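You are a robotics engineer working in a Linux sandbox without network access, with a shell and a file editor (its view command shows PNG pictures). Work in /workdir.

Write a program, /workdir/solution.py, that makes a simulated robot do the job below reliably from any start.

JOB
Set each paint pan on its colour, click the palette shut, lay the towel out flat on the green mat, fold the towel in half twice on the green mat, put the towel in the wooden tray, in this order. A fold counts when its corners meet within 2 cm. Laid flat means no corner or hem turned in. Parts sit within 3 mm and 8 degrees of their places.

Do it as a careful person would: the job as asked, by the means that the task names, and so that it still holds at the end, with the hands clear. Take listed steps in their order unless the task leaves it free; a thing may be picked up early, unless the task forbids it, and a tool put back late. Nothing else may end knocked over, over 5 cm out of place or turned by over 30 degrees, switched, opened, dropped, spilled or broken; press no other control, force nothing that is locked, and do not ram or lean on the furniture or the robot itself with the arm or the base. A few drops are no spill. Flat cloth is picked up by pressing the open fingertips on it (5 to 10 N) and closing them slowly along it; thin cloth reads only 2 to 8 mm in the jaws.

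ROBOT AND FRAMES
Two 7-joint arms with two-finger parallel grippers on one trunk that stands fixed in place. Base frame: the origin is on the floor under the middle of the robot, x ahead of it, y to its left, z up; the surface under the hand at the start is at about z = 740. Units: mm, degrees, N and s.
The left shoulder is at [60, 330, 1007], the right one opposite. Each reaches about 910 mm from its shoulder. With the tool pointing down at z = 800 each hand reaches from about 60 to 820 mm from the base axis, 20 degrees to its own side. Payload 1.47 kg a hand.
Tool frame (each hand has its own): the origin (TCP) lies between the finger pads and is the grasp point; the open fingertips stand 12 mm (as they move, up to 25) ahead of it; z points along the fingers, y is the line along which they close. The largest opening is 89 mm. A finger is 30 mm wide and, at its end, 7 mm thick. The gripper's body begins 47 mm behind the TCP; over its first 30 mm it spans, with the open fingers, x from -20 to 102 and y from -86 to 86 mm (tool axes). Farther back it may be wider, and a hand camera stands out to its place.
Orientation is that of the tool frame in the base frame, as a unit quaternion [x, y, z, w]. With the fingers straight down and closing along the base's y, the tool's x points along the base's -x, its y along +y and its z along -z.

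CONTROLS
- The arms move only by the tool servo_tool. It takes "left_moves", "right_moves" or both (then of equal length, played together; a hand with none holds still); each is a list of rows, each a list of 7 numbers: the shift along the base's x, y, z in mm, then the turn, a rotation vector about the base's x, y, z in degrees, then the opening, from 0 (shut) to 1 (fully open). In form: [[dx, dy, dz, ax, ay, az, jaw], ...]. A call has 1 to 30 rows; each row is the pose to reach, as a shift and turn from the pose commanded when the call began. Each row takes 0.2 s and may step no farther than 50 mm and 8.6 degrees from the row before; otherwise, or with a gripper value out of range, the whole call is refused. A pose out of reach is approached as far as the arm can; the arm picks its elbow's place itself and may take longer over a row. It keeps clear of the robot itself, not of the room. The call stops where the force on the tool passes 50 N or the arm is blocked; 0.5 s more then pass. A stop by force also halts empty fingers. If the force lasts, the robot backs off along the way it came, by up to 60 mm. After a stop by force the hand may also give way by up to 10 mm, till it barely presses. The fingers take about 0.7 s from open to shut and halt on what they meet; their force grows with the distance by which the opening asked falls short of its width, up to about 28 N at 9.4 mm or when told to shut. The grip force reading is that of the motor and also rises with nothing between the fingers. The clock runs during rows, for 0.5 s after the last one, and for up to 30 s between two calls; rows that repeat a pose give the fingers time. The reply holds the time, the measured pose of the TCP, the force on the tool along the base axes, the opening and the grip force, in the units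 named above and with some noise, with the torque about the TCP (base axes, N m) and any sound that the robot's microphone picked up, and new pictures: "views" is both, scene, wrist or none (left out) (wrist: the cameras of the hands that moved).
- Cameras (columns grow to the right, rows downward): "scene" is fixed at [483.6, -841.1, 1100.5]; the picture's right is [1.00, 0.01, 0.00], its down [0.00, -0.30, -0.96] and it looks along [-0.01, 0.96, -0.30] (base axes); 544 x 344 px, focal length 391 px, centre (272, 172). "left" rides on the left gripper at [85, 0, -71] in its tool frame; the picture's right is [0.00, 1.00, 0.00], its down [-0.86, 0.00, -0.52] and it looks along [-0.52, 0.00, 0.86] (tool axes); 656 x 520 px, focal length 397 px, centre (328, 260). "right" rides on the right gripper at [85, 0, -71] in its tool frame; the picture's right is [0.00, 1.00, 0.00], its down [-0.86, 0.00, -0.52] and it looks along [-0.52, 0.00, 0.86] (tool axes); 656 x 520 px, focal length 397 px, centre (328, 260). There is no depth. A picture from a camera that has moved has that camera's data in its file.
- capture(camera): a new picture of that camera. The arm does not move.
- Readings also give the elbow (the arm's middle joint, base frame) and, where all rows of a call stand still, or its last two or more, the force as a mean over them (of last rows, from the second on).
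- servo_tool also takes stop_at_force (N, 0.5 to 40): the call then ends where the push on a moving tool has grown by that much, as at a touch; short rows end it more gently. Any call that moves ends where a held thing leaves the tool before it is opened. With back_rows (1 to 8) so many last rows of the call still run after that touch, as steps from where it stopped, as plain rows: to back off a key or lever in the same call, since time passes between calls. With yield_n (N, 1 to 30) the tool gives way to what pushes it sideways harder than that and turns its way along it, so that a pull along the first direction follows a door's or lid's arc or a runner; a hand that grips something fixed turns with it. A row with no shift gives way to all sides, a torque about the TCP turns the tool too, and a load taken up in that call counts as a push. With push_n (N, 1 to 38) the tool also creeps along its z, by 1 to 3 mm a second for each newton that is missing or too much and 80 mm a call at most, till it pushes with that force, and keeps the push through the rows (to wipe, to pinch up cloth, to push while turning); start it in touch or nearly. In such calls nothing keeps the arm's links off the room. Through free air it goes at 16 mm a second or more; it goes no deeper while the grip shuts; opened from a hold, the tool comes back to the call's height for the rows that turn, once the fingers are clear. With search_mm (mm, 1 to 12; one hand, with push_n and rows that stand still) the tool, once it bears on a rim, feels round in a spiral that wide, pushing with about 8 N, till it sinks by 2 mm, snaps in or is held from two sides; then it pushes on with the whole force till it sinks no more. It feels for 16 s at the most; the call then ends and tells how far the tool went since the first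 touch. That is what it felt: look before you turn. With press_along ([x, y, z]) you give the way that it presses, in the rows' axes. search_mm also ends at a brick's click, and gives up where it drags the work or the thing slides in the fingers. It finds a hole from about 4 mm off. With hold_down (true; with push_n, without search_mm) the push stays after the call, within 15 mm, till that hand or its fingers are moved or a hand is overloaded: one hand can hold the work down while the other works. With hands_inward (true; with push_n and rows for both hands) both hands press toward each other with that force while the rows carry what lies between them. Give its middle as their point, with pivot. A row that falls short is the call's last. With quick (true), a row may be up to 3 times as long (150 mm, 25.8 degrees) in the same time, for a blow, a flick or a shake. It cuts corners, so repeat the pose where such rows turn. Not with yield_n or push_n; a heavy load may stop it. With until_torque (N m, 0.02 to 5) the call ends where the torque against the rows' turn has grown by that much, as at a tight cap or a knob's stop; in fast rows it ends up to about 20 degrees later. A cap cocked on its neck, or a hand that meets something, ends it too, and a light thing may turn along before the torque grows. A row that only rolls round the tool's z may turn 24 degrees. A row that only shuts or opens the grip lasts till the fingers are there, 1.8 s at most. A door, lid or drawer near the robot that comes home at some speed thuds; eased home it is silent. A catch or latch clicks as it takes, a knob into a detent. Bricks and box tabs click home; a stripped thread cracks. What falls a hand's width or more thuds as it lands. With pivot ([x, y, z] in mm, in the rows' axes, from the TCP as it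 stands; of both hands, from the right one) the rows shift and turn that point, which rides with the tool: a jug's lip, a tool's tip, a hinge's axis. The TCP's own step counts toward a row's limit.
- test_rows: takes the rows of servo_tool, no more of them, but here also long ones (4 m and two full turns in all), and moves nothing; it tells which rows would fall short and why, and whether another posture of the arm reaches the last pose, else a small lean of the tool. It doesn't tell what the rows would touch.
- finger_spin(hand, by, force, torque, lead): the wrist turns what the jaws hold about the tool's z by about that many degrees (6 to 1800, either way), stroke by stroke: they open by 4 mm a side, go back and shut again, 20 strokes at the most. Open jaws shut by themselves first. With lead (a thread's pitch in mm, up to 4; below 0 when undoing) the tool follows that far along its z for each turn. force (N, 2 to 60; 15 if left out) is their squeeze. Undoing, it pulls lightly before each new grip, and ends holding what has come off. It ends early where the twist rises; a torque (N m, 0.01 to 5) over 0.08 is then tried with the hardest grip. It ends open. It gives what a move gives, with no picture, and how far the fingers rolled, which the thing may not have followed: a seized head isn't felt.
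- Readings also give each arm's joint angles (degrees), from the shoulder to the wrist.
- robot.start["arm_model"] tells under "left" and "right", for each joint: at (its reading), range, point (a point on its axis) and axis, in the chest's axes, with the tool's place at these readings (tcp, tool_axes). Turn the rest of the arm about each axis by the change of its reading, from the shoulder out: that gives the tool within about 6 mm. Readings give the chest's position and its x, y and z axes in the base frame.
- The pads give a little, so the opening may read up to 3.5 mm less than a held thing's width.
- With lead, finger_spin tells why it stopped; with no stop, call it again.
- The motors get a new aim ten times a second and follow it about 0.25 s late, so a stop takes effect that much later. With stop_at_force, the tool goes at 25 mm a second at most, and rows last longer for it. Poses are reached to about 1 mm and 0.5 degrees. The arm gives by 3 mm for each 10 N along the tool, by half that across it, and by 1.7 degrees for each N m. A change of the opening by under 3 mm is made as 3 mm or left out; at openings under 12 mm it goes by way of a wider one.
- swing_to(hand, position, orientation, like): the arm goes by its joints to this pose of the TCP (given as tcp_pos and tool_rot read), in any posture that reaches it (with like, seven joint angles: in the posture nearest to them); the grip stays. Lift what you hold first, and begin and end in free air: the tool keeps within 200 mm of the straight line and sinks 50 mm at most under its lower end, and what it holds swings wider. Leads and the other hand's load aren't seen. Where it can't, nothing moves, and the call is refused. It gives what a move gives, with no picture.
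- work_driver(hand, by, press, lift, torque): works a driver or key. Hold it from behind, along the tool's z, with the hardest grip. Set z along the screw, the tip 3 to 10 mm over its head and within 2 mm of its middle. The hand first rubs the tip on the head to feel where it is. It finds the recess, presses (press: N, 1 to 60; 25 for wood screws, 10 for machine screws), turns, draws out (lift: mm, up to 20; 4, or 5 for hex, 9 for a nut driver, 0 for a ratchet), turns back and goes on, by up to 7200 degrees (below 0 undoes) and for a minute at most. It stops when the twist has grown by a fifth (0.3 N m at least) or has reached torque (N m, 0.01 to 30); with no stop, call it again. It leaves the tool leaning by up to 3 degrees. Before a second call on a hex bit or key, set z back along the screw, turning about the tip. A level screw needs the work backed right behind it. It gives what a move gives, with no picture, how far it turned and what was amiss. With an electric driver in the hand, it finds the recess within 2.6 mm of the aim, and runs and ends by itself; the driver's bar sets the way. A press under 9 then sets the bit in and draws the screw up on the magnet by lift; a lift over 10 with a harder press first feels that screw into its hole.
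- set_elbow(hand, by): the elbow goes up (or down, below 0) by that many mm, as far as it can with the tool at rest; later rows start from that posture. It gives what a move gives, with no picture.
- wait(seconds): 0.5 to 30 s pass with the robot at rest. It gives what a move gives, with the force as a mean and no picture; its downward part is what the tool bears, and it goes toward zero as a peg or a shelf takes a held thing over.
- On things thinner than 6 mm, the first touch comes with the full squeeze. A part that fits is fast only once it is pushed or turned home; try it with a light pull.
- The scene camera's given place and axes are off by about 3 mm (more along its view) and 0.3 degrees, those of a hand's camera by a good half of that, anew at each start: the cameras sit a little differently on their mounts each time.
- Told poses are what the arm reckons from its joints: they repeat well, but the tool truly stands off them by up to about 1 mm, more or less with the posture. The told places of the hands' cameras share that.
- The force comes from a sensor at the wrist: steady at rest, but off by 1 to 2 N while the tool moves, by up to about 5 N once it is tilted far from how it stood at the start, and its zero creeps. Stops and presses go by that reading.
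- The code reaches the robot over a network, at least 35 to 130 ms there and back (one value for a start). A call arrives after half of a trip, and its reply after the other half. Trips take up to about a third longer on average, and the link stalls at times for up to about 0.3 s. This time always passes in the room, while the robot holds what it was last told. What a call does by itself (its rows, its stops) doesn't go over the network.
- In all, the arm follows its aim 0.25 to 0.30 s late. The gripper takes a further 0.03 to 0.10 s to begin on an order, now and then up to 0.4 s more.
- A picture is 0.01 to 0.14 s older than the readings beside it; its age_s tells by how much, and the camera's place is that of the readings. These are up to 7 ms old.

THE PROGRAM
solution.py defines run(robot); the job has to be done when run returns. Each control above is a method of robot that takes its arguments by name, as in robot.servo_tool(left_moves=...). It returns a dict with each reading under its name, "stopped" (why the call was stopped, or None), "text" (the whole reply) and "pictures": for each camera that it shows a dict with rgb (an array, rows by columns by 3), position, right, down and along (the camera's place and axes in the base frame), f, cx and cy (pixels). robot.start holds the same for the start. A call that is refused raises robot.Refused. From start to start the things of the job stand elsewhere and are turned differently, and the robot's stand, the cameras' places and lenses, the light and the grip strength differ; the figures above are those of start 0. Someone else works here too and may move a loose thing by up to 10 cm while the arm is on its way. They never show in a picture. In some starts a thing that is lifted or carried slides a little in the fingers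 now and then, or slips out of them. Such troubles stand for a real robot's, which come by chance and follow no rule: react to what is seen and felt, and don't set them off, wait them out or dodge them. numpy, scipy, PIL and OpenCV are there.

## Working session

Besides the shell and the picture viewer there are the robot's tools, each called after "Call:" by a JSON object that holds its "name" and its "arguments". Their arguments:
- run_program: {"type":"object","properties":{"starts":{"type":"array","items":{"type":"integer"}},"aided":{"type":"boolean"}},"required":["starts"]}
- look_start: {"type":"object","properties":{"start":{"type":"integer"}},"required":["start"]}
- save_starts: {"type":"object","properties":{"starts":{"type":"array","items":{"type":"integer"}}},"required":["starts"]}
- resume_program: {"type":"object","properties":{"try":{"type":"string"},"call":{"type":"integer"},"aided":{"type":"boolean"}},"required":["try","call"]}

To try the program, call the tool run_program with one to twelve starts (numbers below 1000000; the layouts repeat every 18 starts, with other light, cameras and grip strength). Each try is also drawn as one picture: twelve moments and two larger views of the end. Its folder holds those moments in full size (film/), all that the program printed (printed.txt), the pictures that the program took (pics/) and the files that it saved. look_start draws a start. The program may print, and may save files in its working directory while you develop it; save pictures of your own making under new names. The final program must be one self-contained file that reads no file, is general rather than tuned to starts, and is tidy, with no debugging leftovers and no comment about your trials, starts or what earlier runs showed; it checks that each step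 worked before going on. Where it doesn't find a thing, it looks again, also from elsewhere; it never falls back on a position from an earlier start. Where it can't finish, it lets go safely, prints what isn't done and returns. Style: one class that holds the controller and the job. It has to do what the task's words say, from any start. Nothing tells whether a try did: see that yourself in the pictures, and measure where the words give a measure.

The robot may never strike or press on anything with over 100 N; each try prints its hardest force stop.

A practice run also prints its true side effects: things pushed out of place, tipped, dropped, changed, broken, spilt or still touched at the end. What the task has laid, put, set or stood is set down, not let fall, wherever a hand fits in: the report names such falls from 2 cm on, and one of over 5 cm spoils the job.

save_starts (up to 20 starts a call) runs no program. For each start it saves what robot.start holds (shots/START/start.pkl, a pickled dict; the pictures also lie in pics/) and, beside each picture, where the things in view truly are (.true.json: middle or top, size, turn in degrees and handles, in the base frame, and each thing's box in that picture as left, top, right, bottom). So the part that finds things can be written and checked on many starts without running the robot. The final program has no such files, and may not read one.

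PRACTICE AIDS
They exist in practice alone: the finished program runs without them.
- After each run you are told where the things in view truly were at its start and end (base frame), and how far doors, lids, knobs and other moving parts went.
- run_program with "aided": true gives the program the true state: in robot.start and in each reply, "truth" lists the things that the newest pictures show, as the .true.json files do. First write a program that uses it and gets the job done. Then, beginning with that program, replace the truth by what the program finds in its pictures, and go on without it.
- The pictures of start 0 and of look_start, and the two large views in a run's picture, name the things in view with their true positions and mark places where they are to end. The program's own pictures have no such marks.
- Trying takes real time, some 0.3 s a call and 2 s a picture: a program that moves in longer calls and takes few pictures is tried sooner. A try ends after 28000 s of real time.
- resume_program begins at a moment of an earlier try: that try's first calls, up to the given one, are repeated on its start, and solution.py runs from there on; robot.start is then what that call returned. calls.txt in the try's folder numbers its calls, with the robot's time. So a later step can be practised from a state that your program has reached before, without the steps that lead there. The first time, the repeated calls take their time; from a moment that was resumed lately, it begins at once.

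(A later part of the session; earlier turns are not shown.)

```bash
cd /workdir && cat p3_towel.py
```

```text
    # ------------------------------------------------------------------ the mat and the towel on it

    @staticmethod
    def green(rgb):
        """Where a plan view shows the mat, grid lines included."""
        tint = chroma(cv2.blur(rgb, (3, 3)))
        sure = (tint[..., 0] > 0.25) & (tint[..., 0] < 0.65) & (tint[..., 1] > 0.0) & (tint[..., 1] < 0.3)
        u, v = np.median(tint[sure], axis=0) if sure.sum() > 300 else (0.42, 0.12)
        mat = (tint[..., 0] > 0.55 * u) & (tint[..., 1] > v - 0.17)
        return ~opened(~mat, 2)

    def find_mat(self):
        for eye in ((450, 280, 1270), (450, 180, 1270), (450, 400, 1270)):
            self.move({'left': self.viewpoint('left', eye, vec(eye[0] + 30, eye[1], self.table), above=0)},
                      views='wrist')
            rgb, seen, xy = plan_view(self.picture('left'), (100, -400), (950, 900), self.table + 2, 2.0)
            mat = largest(opened(self.green(rgb) & seen, 8))
            if mat.sum() < 100:
                continue
            box = cv2.minAreaRect(xy[mat].astype(np.float32))
            if min(box[1]) > 560 and max(box[1]) < 650:
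                self.mat = cv2.boxPoints(box).astype(float)
                self.mat_low, self.mat_high = self.mat.min(0), self.mat.max(0)
                self.cloth_z = self.table + 2.0
                self.line = max(self.mat_low[1] + 85, 20)
                self.near, self.far = max(self.mat_low[0] + 70, 312), min(self.mat_high[0] - 70, 705)
                self.move({'left': self.parked('left')})
                return
        raise Unfinished('the green mat was not found')

    def on_mat(self, xy, margin):
        inside = np.ones(xy.shape[:-1], bool)
        middle = self.mat.mean(0)
        for a, b in zip(self.mat, np.roll(self.mat, 1, 0)):
            inside &= (xy - a) @ unit(middle - (a + b) / 2) > margin
        return inside

    def cloth_view(self, hand, low=None, high=None, lift=2.0):
        """Cloth seen on the mat from a hand: its mask, the mask of bare mat, and each cell's place."""
        low, high = (self.mat_low, self.mat_high) if low is None else (low, high)
        rgb, seen, xy = plan_view(self.picture(hand), low, high, self.cloth_z + lift)
        seen &= self.on_mat(xy, 5)
        cloth = ndimage.binary_fill_holes(largest(closed(opened(seen & ~self.green(rgb), 3), 2)))
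        self.plaid = xy[opened(cloth & (chroma(cv2.blur(rgb, (3, 3))) @ (1, -1) > 0.55), 2)]
        self.show(rgb, cloth, seen)
        return cloth, seen & ~cloth, xy

    def square_near(self, point):
        """The middle of that dark square of the plaid which lay nearest to a point in the last view of the cloth."""
        if not len(self.plaid):
            return point
        nearest = self.plaid[np.linalg.norm(self.plaid - point, axis=1).argmin()]
        return self.plaid[np.linalg.norm(self.plaid - nearest, axis=1) < 28].mean(0)

    @staticmethod
    def corner_at(cloth, xy, point):
        """The way into the cloth at a point of its outline, and the angle that the outline makes there."""
        near = cloth & (np.linalg.norm(xy - point, axis=-1) < 45)
        return unit(xy[near].mean(0) - point), 360.0 * near.sum() / (np.pi * 45 ** 2)

    def points_of(self, cloth, bare, xy):
        """The pointed places of the cloth's outline that have bare mat round them, sharpest first."""
        angle = angles(cloth, 40)
        clear = cv2.erode((cloth | bare).astype(np.uint8), disc(6), borderValue=0) > 0
        rim = cloth & grown(bare, 1) & clear & (angle < 135)
        found = []
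        for k in np.argsort(angle[rim]):
            point = xy[rim][k]
            if all(dist(point, other[0]) > 60 for other in found):
                found.append((point, *self.corner_at(cloth, xy, point)))
        return found

    @staticmethod
    def outline(cloth, xy):
        """The four-sided figure that fits the cloth's edge, how far the edge strays from it, and where it does most.

        A corner that is curled up shows as a blunt one, and counts as straying.
        """
        if cloth.sum() < 50000:
            raise Mishap('the towel does not lie open')
        contour = max(cv2.findContours(cloth.astype(np.uint8), cv2.RETR_EXTERNAL, cv2.CHAIN_APPROX_NONE)[0], key=len)
        edge = xy[contour[:, 0, 1], contour[:, 0, 0]]
        quad = cv2.boxPoints(cv2.minAreaRect(edge.astype(np.float32))).astype(float)
        for band in (25, 10, 5):
            lines = []
            for a, b in zip(quad, np.roll(quad, -1, 0)):
                along = unit(b - a)
                run, off = (edge - a) @ along, (edge - a) @ (along[1], -along[0])
                near = edge[(abs(off) < band) & (run > 15) & (run < dist(a, b) - 15)]
                if len(near) < 40:
                    return quad, 99.0, None
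                lines.append(cv2.fitLine(near.astype(np.float32), cv2.DIST_L1, 0, 0.01, 0.01).ravel())
            quad = np.array([p[2:] + p[:2] * np.linalg.solve(np.stack([p[:2], -q[:2]], 1), q[2:] - p[2:])[0]
                             for p, q in zip(np.roll(lines, 1, 0), lines)], float)
        middle, ring = quad.mean(0), np.linspace(quad, np.roll(quad, 1, 0), 40).reshape(-1, 2)
        strays, angle = np.linalg.norm(ring[:, None] - edge, axis=-1).min(1), angles(cloth, 22)
        for k, corner in enumerate(quad):
            blunt = angle[cloth & (np.linalg.norm(xy - corner, axis=-1) < 25)].min(initial=150)
            strays[k] = max(strays[k], (blunt - 110) / 2)
        return np.array(sorted(quad, key=lambda p: heading(p - middle))), strays.max(), ring[strays.argmax()]

    def parked(self, hand):
        xy = (420, self.line + 480) if hand == 'left' else (420, self.mat_low[1] - 200)
        return self.pose(hand, xy, self.table + 300, 0, max(self.cmd[hand][6], 30))

    def survey(self, middle):
        """The cloth on the mat as the left hand sees it from above, with the right hand out of the way."""
        eye = vec(middle[0] - 80, middle[1], self.cloth_z + 490)
        self.move({'left': self.viewpoint('left', eye, vec(*middle, self.cloth_z), above=13),
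                   'right': self.parked('right')}, views='wrist')
        view = self.cloth_view('left')
        for hand in HANDS:
            self.untwist(hand)
        return view

    def towel_view(self, pic):
        """The towel, on the mat or off it, in a picture from above: its mask and each cell's place."""
        rgb, seen, xy = self.whole_view(pic, self.table + 12, 2.0)
        tint = chroma(cv2.blur(rgb, (3, 3))) - self.grey
        beige = (tint[..., 1] > 0.06) & (tint[..., 1] < 0.4) & (abs(tint[..., 0] + 0.05) < 0.1) | (rgb.min(2) > 225)
        near = self.on_mat(xy, -80) | self.on_mat(xy + (0, 250), -80) & (xy[..., 0] > self.mat_low[0])
        cloth = seen & near & np.where(self.on_mat(xy, 12), ~self.green(rgb), beige)
        cloth = closed(opened(cloth, 2), 8)
        cloth &= grown(largest(opened(cloth, 14)), 8)
        self.show(rgb, cloth, seen)
        return cloth, xy

    def tips_in_view(self, hand):
        """Where hanging cloth ends, against the mat, in the upside-down picture of a hand: the eye and a ray to each tip."""
        pic = self.picture(hand)
        rows, columns = np.indices(pic['clear'].shape)
        ground = on_plane(pic, np.dstack([columns, rows]) + 0.5, self.cloth_z)
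        seen = ~grown(~pic['clear'], 4) & self.on_mat(ground, 12)
        cloth = seen & ~self.green(pic['rgb'].astype(np.float32))
        ends = np.where(cloth, rows, len(rows)).min(0)
        found = []
        for u in np.argsort(ends)[:np.count_nonzero(ends < len(rows) - 10)]:
            v = ends[u]
            if (v == ends[max(u - 20, 0):u + 21].min() and v > 6 and all(abs(u - tip[0]) > 20 for tip in found)
                    and seen[v - 6:v + 9, u].all() and cloth[v + 8, max(u - 15, 0):u + 16].any()):
                labels = ndimage.label(cloth[v])[0]
                found.append((np.nonzero(labels == labels[u])[0].mean() + 0.5, v))
        self.show_tips(pic, cloth, seen, [found])
        return pic['position'], [ray_to(pic, pixel) for pixel in found]

    def top_corner_side(self, hand, spot):
        """Of a towel doubled along its diagonal: the side that the top half's corner lies on, told by the plaid's slant."""
        rgb, seen, xy = plan_view(self.picture(hand), spot - 65, spot + 65, self.cloth_z + 4)
        inner = ~grown(self.green(rgb) | ~seen, 6) & (np.linalg.norm(xy - spot, axis=-1) < 55)
        blue = ndimage.gaussian_filter(chroma(rgb)[..., 1], 2.0)
        slopes = (ndimage.sobel(blue, 0) + 1j * ndimage.sobel(blue, 1))[inner]
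        score = (slopes ** 4 / (abs(slopes) ** 2 + 1e-9)).sum()
        print('top side', hand, np.degrees(np.angle(score)) / 4 % 90)
        return 'right' if score.imag < 0 else 'left'

    # ------------------------------------------------------------------ handling cloth

    def flush(self, hand, point, z, yaw, jaw):
        """The pose that has both fingertips on the level z."""
        pose = self.pose(hand, point, z, yaw, jaw, give=way(yaw))
        pose[2] += 15 * abs(axes(pose)[2, 0])
        return pose

    def has_cloth(self, hand):
        return self.cmd[hand][6] == 0 and self.opening(hand) > 0.55

    def pinch(self, grips, span, z, press=8.0):
        """Press the open fingertips on the cloth, close them slowly along it and lift; tells whether all hold it."""
        level = {hand: z for hand in grips}

        def pose(hand, jaw, height=0.0, rub=0.0):
            point, yaw = grips[hand]
            return self.flush(hand, point + rub * way(yaw), level[hand] + height, yaw, jaw)

        self.move({hand: [pose(hand, span, 50), pose(hand, span, 14), pose(hand, span, 5)] + [pose(hand, span)] * 3
                   for hand in grips}, step=[48] + [30] * 5)
        for hand in grips:
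            level[hand] -= np.clip(0.5 * (press - self.force(hand)[2]), -6, 6)
        jaws = (*np.linspace(span, 13, int(span / 9)), 0, 0, 0)
        self.move({hand: [pose(hand, jaw, rub=0.6 * (-1) ** k) for k, jaw in enumerate(jaws)] for hand in grips})
        self.move({hand: self.shifted(hand, dz=30) for hand in grips})
        print('PINCH', span, [(hand, self.opening(hand)) for hand in grips])
        return all(self.has_cloth(hand) for hand in grips)

    def slide(self, strokes, press=4.0):
        """Press the fingertips on the cloth and draw it along, from the first point of a stroke to the second."""
        level = {hand: self.cloth_z for hand in strokes}
        yaws = {hand: self.easy_yaw(hand, a, heading(b - a)) for hand, (a, b) in strokes.items()}
        leans = {hand: max((self.pose(hand, p, self.cloth_z, yaws[hand], 13)[4:6] for p in stroke), key=np.linalg.norm)
                 for hand, stroke in strokes.items()}

        def pose(hand, end, height=0.0):
            pose = self.pose(hand, strokes[hand][end], level[hand] + height, yaws[hand], 13, leans[hand])
            pose[2] += abs(axes(pose)[2, :2]) @ (15, 13)
            return pose

        self.move({hand: [pose(hand, 0, 60), pose(hand, 0, 14), pose(hand, 0, 5)] + [pose(hand, 0)] * 3
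                   for hand in strokes}, step=[48] + [30] * 5)
        for hand in strokes:
            level[hand] -= np.clip(0.3 * (press - self.force(hand)[2]), -6, 4)
        self.move({hand: [pose(hand, 0), pose(hand, 1), pose(hand, 1), pose(hand, 1, 45)] for hand in strokes},
                  step=[16, 16, 16, 30])

    def brush(self, points, outward, layers):
        """Wipe outward with the left fingertips just over the cloth, and press down what stands up at each point."""
        yaw, path = self.easy_yaw('left', points[0], heading(outward)), []
        for point in points:
            for back, height in ((30, 50), (30, 15), (0, 7), (0, 7), (0, -2), (0, -2), (0, 15), (0, 50)):
                path.append(self.pose('left', point - back * outward, self.cloth_z + 1.5 * layers + height, yaw, 13))
                path[-1][2] += abs(axes(path[-1])[2, :2]) @ (15, 13)
        self.move({'left': path}, step=[48, 36, 16, 16, 5, 5, 17, 36] * len(points))

    def carry(self, ways, **options):
        """Move with cloth in the shut jaws, and make sure that it is still there."""
        self.move(ways, **options)
        if any(self.cmd[hand][6] == 0 and not self.has_cloth(hand) for hand in ways):
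            raise Mishap('the towel slipped out')

    def let_go(self, hands, jaw=44.0):
        """Open the jaws slowly and just over the mat, so that a pleat is drawn out, and rise."""
        def pose(hand, jaw, height, rub):
            yaw = self.cmd[hand][3]
            pose = self.pose(hand, self.tips(hand)[:2] + rub * way(yaw), self.tips(hand)[2] + height, yaw, jaw,
                             self.cmd[hand][4:6])
            return pose

        self.move({hand: [pose(hand, opening, 0, 0.6 * (-1) ** k) for k, opening in enumerate((*np.arange(14, jaw, 9), *[jaw] * 3))]
                   + [pose(hand, jaw, 7, 0), pose(hand, jaw, 70, 0)] for hand in hands}, step=36)

    def set_down(self):
        """After a mishap: lower whatever cloth the hands still hold onto the mat, let go and draw back."""
        held = [hand for hand in HANDS if self.has_cloth(hand)]
        for hand in set(HANDS) - set(held):
            self.move({hand: [self.shifted(hand, dz=50, jaw=44), self.parked(hand)]})
        if held:
            spots = {'right': vec(400, self.line + 40), 'left': vec(400, self.line + 190)}
            high = max(self.table + 150, *(self.tips(hand)[2] for hand in held))
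            self.move({hand: [self.pose(hand, spots[hand] + (130, 0), high),
                              self.pose(hand, spots[hand], self.cloth_z + 20)] for hand in held})
            self.let_go(held)
            self.move({hand: self.parked(hand) for hand in held})

    def take_towel(self, spots, unsure=False):
        """Look for the towel from above these places and take it up with the right hand, wherever it lies.

        The end of its outermost fold is tried first, since the towel hangs best from near a corner.
        Where it is unsure what lies underneath, the height is felt.
        """
        for spot in spots:
            for along, inside, turn, span in ((12, 5, 0, 46), (35, 22, 90, 40), (50, 40, 0, 54), (70, 50, 90, 60)):
                cloth, xy = self.towel_view(self.look_down(spot, 430))
                if cloth.sum() < 2000:
                    break
                tip = max(xy[cloth], key=lambda p: p @ way(140))
                yaw = heading(self.corner_at(cloth, xy, tip)[0]) + 45
                point = tip + along * way(yaw) - inside * way(yaw + 90)
                yaw = self.easy_yaw('right', point, yaw + turn)
                print('heap', point, tip, yaw)
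                self.move({'right': self.flush('right', point, self.table + 100, yaw, span)})
                z = self.table + 4
                if unsure:
                    z += self.lower(self.flush('right', point, z, yaw, span), 6)
                if self.pinch({'right': (point, yaw)}, span, z, 7):
                    self.facing['right'] = 0.0
                    self.hang_up('right', point + 50 * unit(self.hang_at('right') + (100, 0) - point))
                    return 'right'
                self.move({'right': self.shifted('right', dz=40, jaw=44)})
        raise Unfinished('the towel could not be found and picked up')

    def retake_towel(self, toward):
        """Take the towel up anew, if it can be by the top layer of its corner that lies this way; returns the hand."""
        middle = vec(450, self.line + 170)
        points = self.points_of(*self.survey(middle))
        if not points:
            return self.take_towel([middle, self.mat_low + (190, -100), self.mat_low + (450, -100)], True)
        point, inward, _ = max(points, key=lambda p: p[0] @ way(toward) - 4 * max(p[2] - 100, 0))
        hand = 'left' if point[1] > 60 else 'right'
        self.take_corner(hand, point, inward)
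        self.hang_up(hand, point + 100 * unit(middle - point))
        return hand

    def take_corner(self, hand, point, inward):
        """Look at a corner from close by and pinch a pleat across it, well clear of its tip."""
        out = heading(point - SHOULDER[hand][:2])
        yaw = out + wrap(heading(inward) + 90 * SIDE[hand] - out)
        yaw = yaw if abs(yaw - out) < 135 else self.easy_yaw(hand, point, yaw)
        for span in (46, 54, 60):
            self.move({hand: self.flush(hand, point + 30 * inward, self.cloth_z + 90, yaw, span)}, views='wrist')
            found = [p for p in self.points_of(*self.cloth_view(hand, point - 130, point + 130)) if dist(p[0], point) < 70]
            print('corner', hand, point.round(), inward.round(2), found)
            if not found:
                raise Mishap('the corner is not where it was seen')
            point, inward, _ = min(found, key=lambda p: dist(p[0], point))
            yaw += wrap(heading(inward) + 90 - yaw, 180)
            self.facing[hand] = wrap(yaw - heading(inward))
            self.pinch({hand: (point + (span - 2) * inward, yaw)}, span, self.cloth_z, 8 + 2 * (span > 46))
            if self.opening(hand) > 1.75:
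                return
            self.move({hand: self.shifted(hand, dz=-22)})
            self.let_go([hand])
        raise Mishap('the corner cannot be pinched up')

    def hang_at(self, hand):
        """Where the towel hangs from a hand, so that the other one sees it against the mat."""
        edge = self.mat_low[1]
        return vec(self.mat_low[0] + 295, max(edge + 190, 130) if hand == 'left' else np.clip(300, edge + 220, edge + 330))

    def hanging(self, hand, height, twist=0.0):
        """The pose in which the towel hangs over the mat from a hand that points outward, turned by twist."""
        spot = self.hang_at(hand)
        out = heading(spot - SHOULDER[hand][:2]) + twist
        lean = self.pose(hand, spot + 19 * way(out), self.cloth_z + 600, out, lean=45 * way(out), give=way(out))[4:6]
        return self.pose(hand, spot + 19 * way(out), self.cloth_z + height, out, lean=lean)

    def hang_up(self, hand, by):
        """Draw the towel up by way of a place; its tail is left on the mat, so that it doesn't swing."""
        free = OTHER[hand]
        aside = self.hang_at(hand) + (-30, 290 * SIDE[free])
        clear = self.pose(free, aside, self.cloth_z + 260, 90 * SIDE[free], FULL)
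        self.carry({hand: self.pose(hand, by, self.cloth_z + 190), free: clear})
        self.untwist(free)
        self.carry({hand: [self.hanging(hand, 370)] * 4})

    def aslant(self, hand):
        """The way in which a hand points at the towel that hangs from the other one, with its wrist clear of its stops."""
        return heading(self.hang_at(OTHER[hand]) - SHOULDER[hand][:2]) + (-55 if hand == 'left' else 42)

    def lowest_tip(self, hand, height, twist):
        """Lower the hanging towel until the other hand sees its lowest tip, at rest and just over the mat, from two places."""
        free, spot, gaze = OTHER[hand], self.hang_at(hand), self.aslant(OTHER[hand])
        views = [sideways(vec(*(spot - 185 * way(gaze + turn)), self.cloth_z + 135), gaze + turn / 2, 50, FULL)
                 for turn in (-20, 20)]
        self.carry({hand: [self.hanging(hand, height, twist)] * 6, free: views[0]}, step=20)
        before, last = (None, []), None
        for count in range(24):
            self.carry({hand: [self.hanging(hand, height, twist)] * 3, free: views[count % 2]}, views='wrist')
            eye, rays = self.tips_in_view(free)
            eye = eye - (0, 0, height)
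            found = [crossing(eye, u, before[0], v) for u in rays for v in before[1]]
            print('stereo', height, [((p + (0, 0, height)).round().tolist(), round(m, 1)) for p, m in found if m < 9])
            found = [point for point, miss in found if miss < 5 and dist(point[:2], spot) < 160]
            tip = min(found, key=lambda point: point[2]) if found else None
            if found:
                clear = tip[2] + height - self.cloth_z
                if clear > 10 and clear < 38 and last is not None and dist(tip, last) < 5 + count / 2:
                    return (tip + last) / 2 + (0, 0, height)
                height += 30 if clear <= 10 else -min(clear - 24, 30) if clear >= 38 else 0
            elif not rays or count % 4 == 3:
                height -= 30
            before, last = (eye, rays), tip
        raise Mishap('the lowest corner of the towel is not to be seen')

    def take_lowest(self, hand, height):
        """The other hand takes the lowest corner by its faces; returns how far that hung from this one."""
        free = OTHER[hand]
        for twist in (0, 40, -40, 0):
            tip = self.lowest_tip(hand, height, twist)
            length, height = dist(tip, self.cmd[hand][:3]), self.tips(hand)[2] - self.cloth_z + 20
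            note(f'TIP {tip.round()} L {length:.0f} tw {twist:.0f}', self)
            point = vec(*tip[:2], self.cloth_z + 139)
            path = [sideways(point, self.aslant(free), pitch, 80, back) for pitch, back in ((30, 130), (5, 90), (5, -5))]
            self.carry({hand: self.shifted(hand, dz=point[2] - 14 - tip[2]), free: path}, step=[48, 48, 30])
            self.move({free: self.shifted(free, jaw=0)})
            note(f'BITE {free} {self.opening(free)}', self)
            if self.has_cloth(free) and self.opening(free) < 6:
                self.facing[free] = 180.0
                return length
            self.move({free: path[::-1]})
        raise Mishap('the lowest corner of the towel cannot be taken')

    def abreast(self, right, span, height, inward):
        """Poses of both hands side by side, each turned so that the cloth leaves it the given way."""
        poses = {}
        for hand in HANDS:
            point = right + (0, span * (hand == 'left'))
            out = heading(point - SHOULDER[hand][:2])
            turn = wrap(inward * -SIDE[hand] + self.facing[hand] - out - 30 * SIDE[hand]) + 30 * SIDE[hand]
            poses[hand] = self.pose(hand, point, self.cloth_z + height, out + np.clip(turn, -165, 165))
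        return poses

    def stretch(self, right, spans, height, inward):
        """Raise both hands and part them until the cloth between them is taut; returns their distance."""
        for span in spans:
            self.carry({hand: [pose] * 3 for hand, pose in self.abreast(right, span, height, inward).items()})
            pull = (self.force('right') - self.force('left'))[1] / 2
            print('stretch', span, pull)
            if pull > 0.6:
                return span - min(3 * pull, 8)
        return span

    def lay(self, right, span, inward, path, **options):
        """Lay down the sheet that hangs between the hands; path tells their x, height and how far they close in."""
        poses = [self.abreast(right + (x, close), span - 2 * close, height, inward) for x, height, close in path]
        self.carry({hand: [pose[hand] for pose in poses] for hand in HANDS}, **options)

    # ------------------------------------------------------------------ spreading the towel

    def lay_triangle(self, hand, length):
        """Lay the towel, held by opposite corners, down doubled, and let this hand go."""
        right = vec(self.mat_low[0] + 425, self.line - 50)
        self.carry(self.abreast(right + (-200, 40), length - 110, 330, 90))
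        span = self.stretch(right - (330, 0), np.arange(min(length, 450) - 10, length + 25, 12), 280, 90)
        self.lay(right, span, 90, [(-280, 185, 0), (-160, 150, 0), (-40, 42, 0), (-12, 17, 0), (0, 5, 0)],
                 step=[36, 36, 36, 20, 9])
        self.let_go([hand], 30)

    def long_hem_end(self, hand, doubt):
        """Look at the triangle: the side of its top corner, and that corner if a long hem runs from it to the holding hand."""
        held = self.tips(OTHER[hand])[:2]
        middle = held + (-95, 235 * SIDE[hand])
        eye = vec(middle[0], min(middle[1], 245), self.cloth_z + 400)
        self.move({hand: self.viewpoint(hand, eye, vec(*middle, self.cloth_z))}, views='wrist')
        side = self.top_corner_side(hand, middle)
        points = self.points_of(*self.cloth_view(hand))
        note(f'TRI {hand} top {side} {[(round(held[0] - p[0][0]), round(heading(p[1])), round(p[2]), round(dist(p[0], held))) for p in points if p[0][0] < held[0] - 110]}', self)
        for point, inward, angle in points:
            askew = wrap(heading(held - point) - heading(inward) + 45 * SIDE[hand])
            if side == hand and point[0] < held[0] - 110 and 320 < dist(point, held) < 420 and angle < 112 + 4 * doubt and abs(askew) < 22:
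                return side, (point, inward)
        return side, None

    def take_long_hem(self, holder):
        """From any hold of one hand, take the lowest corner in turn until two opposite ones are held.

        The towel is then laid down as a triangle, and one hand gives up its hold for the top half's corner.
        """
        side, height = 'right', 460.0
        for turn in range(7):
            length = self.take_lowest(holder, height)
            hand = side if length > 440 and turn % 3 else holder
            self.lay_triangle(hand, length)
            side, corner = self.long_hem_end(hand, turn)
            holder, height = OTHER[hand], 495.0
            held = self.tips(holder)[:2]
            if corner and length > 440:
                break
            self.hang_up(holder, held + (-60, 60 * SIDE[hand]))
        else:
            raise Mishap('no long hem was found')
        point, inward = corner
        if dist(point, held) < 378 or point[0] > held[0] - 215:
            along = way(SIDE[hand] * 130)
            self.slide({hand: (point + 22 * inward, held + 372 * along)}, 3)
            point, inward = held + 388 * along, way(-SIDE[hand] * 5)
        self.take_corner(hand, point, inward)
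        self.carry(self.abreast(vec(held[0] - 60, self.line + 20), 300, 170, 45))

    def lay_by_hem(self):
        """Let the sheet hang by the long hem in the hands and lay it down, trailing away from the robot.

        The lower hem is first dragged, which takes any curl out of it. The hands go a little way back as they
        land, so that the margin which droops before them is laid outward.
        """
        right = vec(self.near + 25, self.line)
        span = self.stretch(right + (320, 0), range(290, 370, 12), 340, 45)
        note(f'HEM {span}', self)
        farthest = min(SHOULDER['right'][0] + np.sqrt(800 ** 2 - (self.line - SHOULDER['right'][1]) ** 2) - right[0], 395)
        path = [(farthest, 310, 0)] * 3 + [(230, 232, 0), (75, 75, 0), (-12, 30, 0), (-12, 30, 0), (-1, 2, 6)]
        self.lay(right, span, 45, path, step=[20, 20, 20, 36, 36, 28, 28, 10])
        self.let_go(HANDS, 48)

    def smooth(self, cloth, xy, forward):
        """Draw the towel along by a long hem, and a little away from any gap in its outline; returns its new middle.

        What trails is pulled straight by the mat, and a hem that is tucked under rolls out. The fingertips keep
        off places where one may be tucked under, since they would crease it.
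        """
        middle, sides, yaw = cv2.minAreaRect(xy[cloth].astype(np.float32))
        if not 330 < max(sides) < 440 or min(sides) < 150 or abs(wrap(yaw + 90 * (sides[0] > sides[1]), 180)) > 30:
            raise Mishap('the towel does not lie open')
        local = placed(vec(0, 0, -wrap(yaw, 90)), xy - middle)
        gap = opened((abs(local) < np.sort(sides) / 2).all(-1) & ~cloth, 4)
        missing = int(np.clip(2 * (TOWEL[1] - 10 - cloth.sum() / max(sides)), 0, 50))
        inner = ndimage.distance_transform_edt(cloth) > 21
        risky = grown(gap, 52) | ~np.roll(inner, -forward * missing, 0)
        pads = {hand: np.argmax(local[inner] @ (forward, SIDE[hand]) - 200 * risky[inner]) for hand in HANDS}
        aside = -local[gap][:, 1].sum() / (gap.sum() + 300) / 3
        if max(sides) < TOWEL[0] - 20:
            aside = -70 * np.sign(middle[1] - self.line - 170)
        lead = forward * (min(sides) / 2 - 21)
        end = vec((self.far if forward > 0 else self.near) - lead,
                  np.clip(middle[1] + aside, self.line + 135, self.line + 205))
        strokes = {hand: (xy[inner][k], end + local[inner][k] + (0, 2 * SIDE[hand])) for hand, k in pads.items()}
        print('smooth', strokes, aside, gap.sum(), missing)
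        self.slide(strokes)
        return end

    def lay_out(self, holder):
        """Lay the towel down by a long hem and draw it to and fro until it is flat; returns its corners."""
        self.take_long_hem(holder)
        self.lay_by_hem()
        middle, faults, slides = vec(self.near + 140, self.line + 165), [], 0
        for count in range(9):
            cloth, _, xy = self.survey(middle)
            quad, stray, worst = self.outline(cloth, xy)
            sides = np.linalg.norm(quad - np.roll(quad, 1, 0), axis=1)
            note(f'sides {sides.round()} {stray:.0f}', self)
            faults.append(max(stray, abs(sides - np.tile(TOWEL, 2) + 5).max() - 3))
            if faults[-1] < 8 + min(count, 6) / 2:
                return quad
            stuck = count > 2 and faults[-1] > faults[-3] - 4
            if faults[-1] < 20 and (stuck or count > 3) and count - slides < 3:
                hem = (worst - quad.mean(0)) / TOWEL[::-1]
                outward = unit(hem * (abs(hem) > 0.4))
                self.brush([worst - 10 * outward], outward, 1)
            elif stuck:
                break
            else:
                middle, slides = self.smooth(cloth, xy, (-1) ** slides), slides + 1
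        raise Mishap('the towel does not come to lie flat')
```

```bash
cd /workdir && cat p4_fold.py
```

```text
    # ------------------------------------------------------------------ folding the towel and putting it away

    def fold_lengthwise(self, quad, start):
        """Lift the towel by the middles of its short hems and lay it down doubled, with the right hand at start."""
        ends = {'right': quad[:2].mean(0), 'left': quad[2:].mean(0)}
        yaw = heading(ends['left'] - ends['right'])
        for span in (46, 54, 60):
            if self.pinch({hand: (ends[hand] - SIDE[hand] * 16 * way(yaw), yaw) for hand in HANDS
                           if not self.has_cloth(hand)}, span, self.cloth_z):
                break
        else:
            raise Mishap('the hems cannot be pinched up')
        half, across = dist(*ends.values()) / 2 - 14.5, way(SLANT + 90)
        middle = start + half * way(SLANT)

        def both(middle, yaw, height, lean):
            return {hand: self.pose(hand, middle + SIDE[hand] * half * way(yaw), self.cloth_z + height, yaw,
                                    lean=lean * way(yaw + 90), give=way(yaw + 90)) for hand in HANDS}

        for poses, step in (
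                ([both(quad.mean(0), yaw, 155, 0)] * 2 + [both(middle + 200 * across, SLANT, 155, 25)] * 3, 30),
                ([both(middle + 135 * across, SLANT, 122, 25), both(middle + 35 * across, SLANT, 30, 30),
                  both(middle, SLANT, 9, 30)], 22)):
            self.carry({hand: [pose[hand] for pose in poses] for hand in HANDS}, step=step)
        self.let_go(['left'], 22)
        self.brush([middle + half * way(SLANT) + 124 * across], way(SLANT + 45), 2)

    def hand_over(self, start):
        """Raise the strip's end by its crease, so that the left hand can take the doubled hem by its faces."""
        crease = vec(*(start + 22 * way(SLANT)), self.cloth_z + 100)
        inward, down = hem_axes(20, 45)
        hem = crease - 16 * inward + 78 * down
        raised = aimed(crease, down, inward, 0, SLANT)
        inward, down = hem_axes(32, 45)

        def bite(depth, jaw, lift=0.0):
            tips = hem + (0, 0, lift) + (depth + ahead(jaw) - ahead(0)) * inward
            return aimed(tips, inward, -down, jaw, SLANT - 90)

        self.carry({'right': raised,
                    'left': [self.pose('left', start + 250 * way(SLANT + 90) + 120 * way(SLANT), 930, SLANT - 45, 50),
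                             self.pose('left', start + 170 * way(SLANT + 90), 880, SLANT - 60, 50), bite(-55, 50, 15)]})
        self.move({'left': [bite(-45, 50)] * 3})
        self.move({'left': [bite(20, jaw) for jaw in (50, 50, 25, 0, 0)]}, step=25)
        if not 2.2 < self.opening('left') < 4.5:
            raise Mishap('the doubled hem is not between the fingers')
        loose = self.shifted('right', jaw=16)
        self.move({'right': [loose, loose - vec(*(35 * axes(loose)[:, 2]), 0, 0, 0, 0),
                             self.pose('right', start + (40, -110), 930, 0, 16)]}, step=[30, 30, 48])

    def fold_across(self):
        """Turn the strip's end over like a page and lay its corners on those of the far end; returns their place."""
        base, along, across = self.tips('left')[:2], way(SLANT), way(SLANT + 90)

        def page(run, side, height, tilt):
            inward, down = hem_axes(tilt, 0)
            return aimed(vec(*(base + run * along + side * across), self.cloth_z + height), inward, -down, 0, SLANT - 90)

        self.carry({'left': [page(0, 22, 70, 38), page(0, 22, 130, 60), page(15, 22, 185, 80), page(80, 22, 178, 85)]},
                   step=24, views='wrist')
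        cloth, bare, xy = self.cloth_view('left', lift=3.0)
        points = xy[cloth & grown(bare, 1)] - base
        points = points[np.linalg.norm(points - 286 * along - 68 * across, axis=1) < 32]
        if not len(points):
            raise Mishap('the far end of the towel is not where it should be')
        corner = points[np.argmax(points @ (along + across))]
        run, side = corner @ along - 21, corner @ across - 49
        print('far corner', base + corner, run, side)
        self.carry({'left': [page(run - 90, side, 135, 110), page(run - 25, side, 70, 125), page(run, side, 15, 132)]},
                   step=20)
        loose = self.shifted('left', jaw=13)
        self.move({'left': [loose, loose, loose + vec(*(22 * along), 12, 0, 0, 0, 0),
                            self.pose('left', base + run * along, self.cloth_z + 90, jaw=13)]}, step=[20, 20, 15, 40])
        self.brush([base + corner - 24 * along - 36 * across, base + corner - 10 * (along + across)], along, 4)
        return base + corner

    @staticmethod
    def crease_of(points, yaw, slack):
        """From the points of the folded towel: the middle of its last crease, and the way from there to its corners."""
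        if len(points) < 3500:
            raise Mishap('the folded towel is not where it should be')
        yaw += wrap(cv2.minAreaRect(points.astype(np.float32))[2] - yaw, 90)
        run, side = points @ way(yaw), points @ way(yaw + 90)
        print('packet', yaw, np.ptp(run), np.ptp(side), len(points))
        if max(abs(vec(np.ptp(run), np.ptp(side)) - np.divide(TOWEL, 2) - 4)) > slack:
            raise Mishap('the folds are not even')
        middle = np.percentile(side, (2, 98)).mean()
        return run[abs(side - middle) < 15].min() * way(yaw) + middle * way(yaw + 90), yaw

    def wood_view(self, pic):
        """Where a picture shows wood at the height of the tray's rim: the mask and each cell's place."""
        rgb, seen, xy = self.whole_view(pic, self.table + TRAY_TOP, 2.0)
        tint = chroma(cv2.blur(rgb, (3, 3))) - self.grey
        wood = closed(opened(seen & (tint[..., 0] < -0.1) & (tint[..., 1] > 0.08), 1), 3)
        self.show(rgb, wood, seen)
        return wood, xy

    def locate_tray(self):
        """The tray's place, turned so that it points to the mat."""
        for spot in [self.mat_low + (190, -150)] + self.right_of_mat():
            wood, xy = self.wood_view(self.look_down(spot, 430))
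            for place in boxes(opened(wood, 5), xy, TRAY, 22):
                print('tray', place)
                return vec(*place[:2], 90 + wrap(place[2] - 90, 180))
        raise Unfinished('the tray was not found')

    def bite_crease(self, crease, yaw, depth):
        """Roll the folded towel's crease back under one fingertip and close the other one on it; returns their place.

        So the hold is on the bottom layer, and the upper ones ride on that without being drawn back.
        """
        turned, span = yaw - 90, depth + 29

        def bite(inner, jaw, height, rub=0.0):
            return self.pose('right', crease + (inner - jaw / 2) * way(yaw) + rub * way(yaw + 90),
                             self.cloth_z + height + 2.8 - jaw / 32, turned, jaw, lean=3.6 * way(yaw))

        self.move({'right': [bite(depth, span, height) for height in (80, 28, 8, 0, 0, 0)],
                   'left': self.parked('left')}, step=[48] + [30] * 5)
        height = -np.clip(0.3 * (3 - self.force('right')[2]), -4, 3)
        jaws = (*np.arange(span, 12, -5), 0, 0, 0, 0)
        self.carry({'right': [bite(depth + roll, span, height) for roll in (0, 5, 10, 15)]
                    + [bite(depth + 15, jaw, height, 0.6 * (-1) ** k) for k, jaw in enumerate(jaws)]})
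        self.carry({'right': [self.shifted('right', dz=12)] * 2})
        note(f'CREASE {self.opening("right")} {self.state["right_finger_force"]}', self)
        return crease + (depth + 15) * way(yaw)

    def tow(self, hold, yaw, tray):
        """Tow the folded towel by its crease, with its corners trailing, off the mat and into the tray."""
        turned = self.cmd['right'][3]

        def towing(xy, height, back, lean):
            return self.pose('right', xy, self.cloth_z + height, turned + wrap(back - yaw), 0, lean=lean * way(back))

        ends = [hold + 130 * way(yaw), placed(tray, (140, 0))]
        if (ends[0] - ends[1]) @ way(tray[2]) > 40:
            bend = dist(*ends) / 2.6
            tail = interpolate.CubicHermiteSpline((0, 1), ends, [-3 * bend * way(yaw), -3 * bend * way(tray[2])])
            self.carry({'right': [towing(tail(t) + 130 * unit(tail(t, 1)), min(60, 20 + 160 * t), heading(-tail(t, 1)),
                                         min(22, 10 + 96 * t)) for t in np.linspace(0, 1, 9)]}, step=36)
        self.carry({'right': [towing(placed(tray, (run, 0)), height, tray[2], lean)
                              for run, height, lean in ((-30, 50, 35), (-81, 22, 35), (-81, 15, 35))]}, step=24)
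        loose, back = self.shifted('right', jaw=16), -way(tray[2])
        self.move({'right': [loose, loose, loose + vec(*(18 * back), 22, 0, 0, 0, 0),
                             loose + vec(*(45 * back), 90, 0, 0, 0, 0)]}, step=[20, 20, 15, 40])

    def check_tray(self, tray):
        """Make sure that the tray is still there and that the folded towel lies within its rim."""
        pic = self.look_down(tray[:2] + (60, 0), 430)
        cloth, wood = (placed(vec(0, 0, -tray[2]), xy[mask] - tray[:2])
                       for mask, xy in (self.towel_view(pic), self.wood_view(pic)))
        wood = wood[(abs(wood) < np.divide(TRAY, 2) + 25).all(1)]
        print('in tray', len(cloth), cloth.min(0), cloth.max(0), len(wood), np.percentile(wood, (0.5, 99.5), axis=0))
        if len(cloth) < 3500 or len(wood) < 500:
            raise Mishap('the towel does not lie folded in the tray')
        low, high = np.percentile(wood, (0.5, 99.5), axis=0)
        if ((cloth < low - 3) | (cloth > high + 3)).any(1).mean() > 0.01:
            raise Mishap('the towel lies over the rim of the tray')

    def fold_towel(self, quad, slack):
        """Fold the flat towel twice and measure how its corners meet; returns the last crease and the towel's turn.

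        The lowest corners are seen before they are covered, the outermost one is on the outline, and the top one
        is told by the square of the plaid that lies next to it.
        """
        beyond = quad[1] - self.square_near(quad[1])
        beyond = vec(beyond @ unit(quad[1] - quad[2]), beyond @ unit(quad[1] - quad[0]))
        start = vec(420, np.clip(self.mat_low[1] + 125, 60, 140))
        self.fold_lengthwise(quad, start)
        self.hand_over(start)
        lowest = self.fold_across()
        cloth, _, xy = self.survey(placed(vec(*lowest, SLANT), (-100, -75)))
        crease, yaw = self.crease_of(xy[cloth], SLANT, 16)
        beyond = placed(vec(0, 0, yaw), beyond)
        corners = [lowest, max(xy[cloth], key=lambda p: p @ way(yaw + 45)), self.square_near(lowest - beyond) + beyond]
        note(f'MEET {np.round(corners).tolist()} {max(dist(a, b) for a in corners for b in corners):.0f}', self)
        if max(dist(a, b) for a in corners for b in corners) > slack:
            raise Mishap('the corners of the folds do not meet')
        return crease, yaw

    def stow_towel(self, crease, yaw):
        """Take the folded towel into the tray; where it slips out, take its crease again."""
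        tray = self.locate_tray()
        for depth in (18, 20, 22, 24):
            try:
                self.tow(self.bite_crease(crease, yaw, depth), yaw, tray)
                break
            except Mishap as mishap:
                note(f'MISHAP {mishap}', self)
                yaw = self.cmd['right'][3] + 90
                middle = self.tips('right')[:2] + 70 * way(yaw)
                self.move({'right': self.shifted('right', dz=60, jaw=30)})
                cloth, xy = self.towel_view(self.look_down(middle, 430))
                crease, yaw = self.crease_of(xy[cloth], yaw, 35)
                run = (crease - tray[:2]) @ way(tray[2])
                if run < -70:
                    break
                if abs(run - TRAY[0] / 2) < 45:
                    raise
        self.check_tray(tray)

    def tidy_towel(self):
        """Lay the towel out, fold it and put it away; after a mishap, begin again from wherever it lies."""
        for count in range(ATTEMPTS):
            try:
                if count == 0:
                    holder = self.take_towel([self.mat_low + (450, -100), *self.right_of_mat(), vec(450, self.line + 170)])
                else:
                    holder = self.retake_towel((100, 10, 190)[(count - 1) % 3])
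                quad = self.lay_out(holder)
                note('FLAT', self)
                self.done = 3
                packet = self.fold_towel(quad, 14 + 0.7 * count)
                note('FOLDED', self)
                self.done = 4
                return self.stow_towel(*packet)
            except Mishap as mishap:
                note(f'MISHAP {mishap}', self)
                self.done, trouble = 2, mishap
                self.set_down()
        raise Unfinished(trouble)

    # ------------------------------------------------------------------ the whole job

    def work(self):
        """Take the steps in their order; where one cannot be done, let go and tell what is left."""
        try:
            self.find_mat()
            self.fill_palette()
            self.done = 1
            self.shut_palette()
            self.done = 2
            self.tidy_towel()
        except Exception as trouble:
            say(f'Stopped: {trouble}. Not done: {"; ".join(STEPS[self.done:])}.')
            with suppress(Mishap):
                self.put_back() if self.done < 2 else self.set_down()
```

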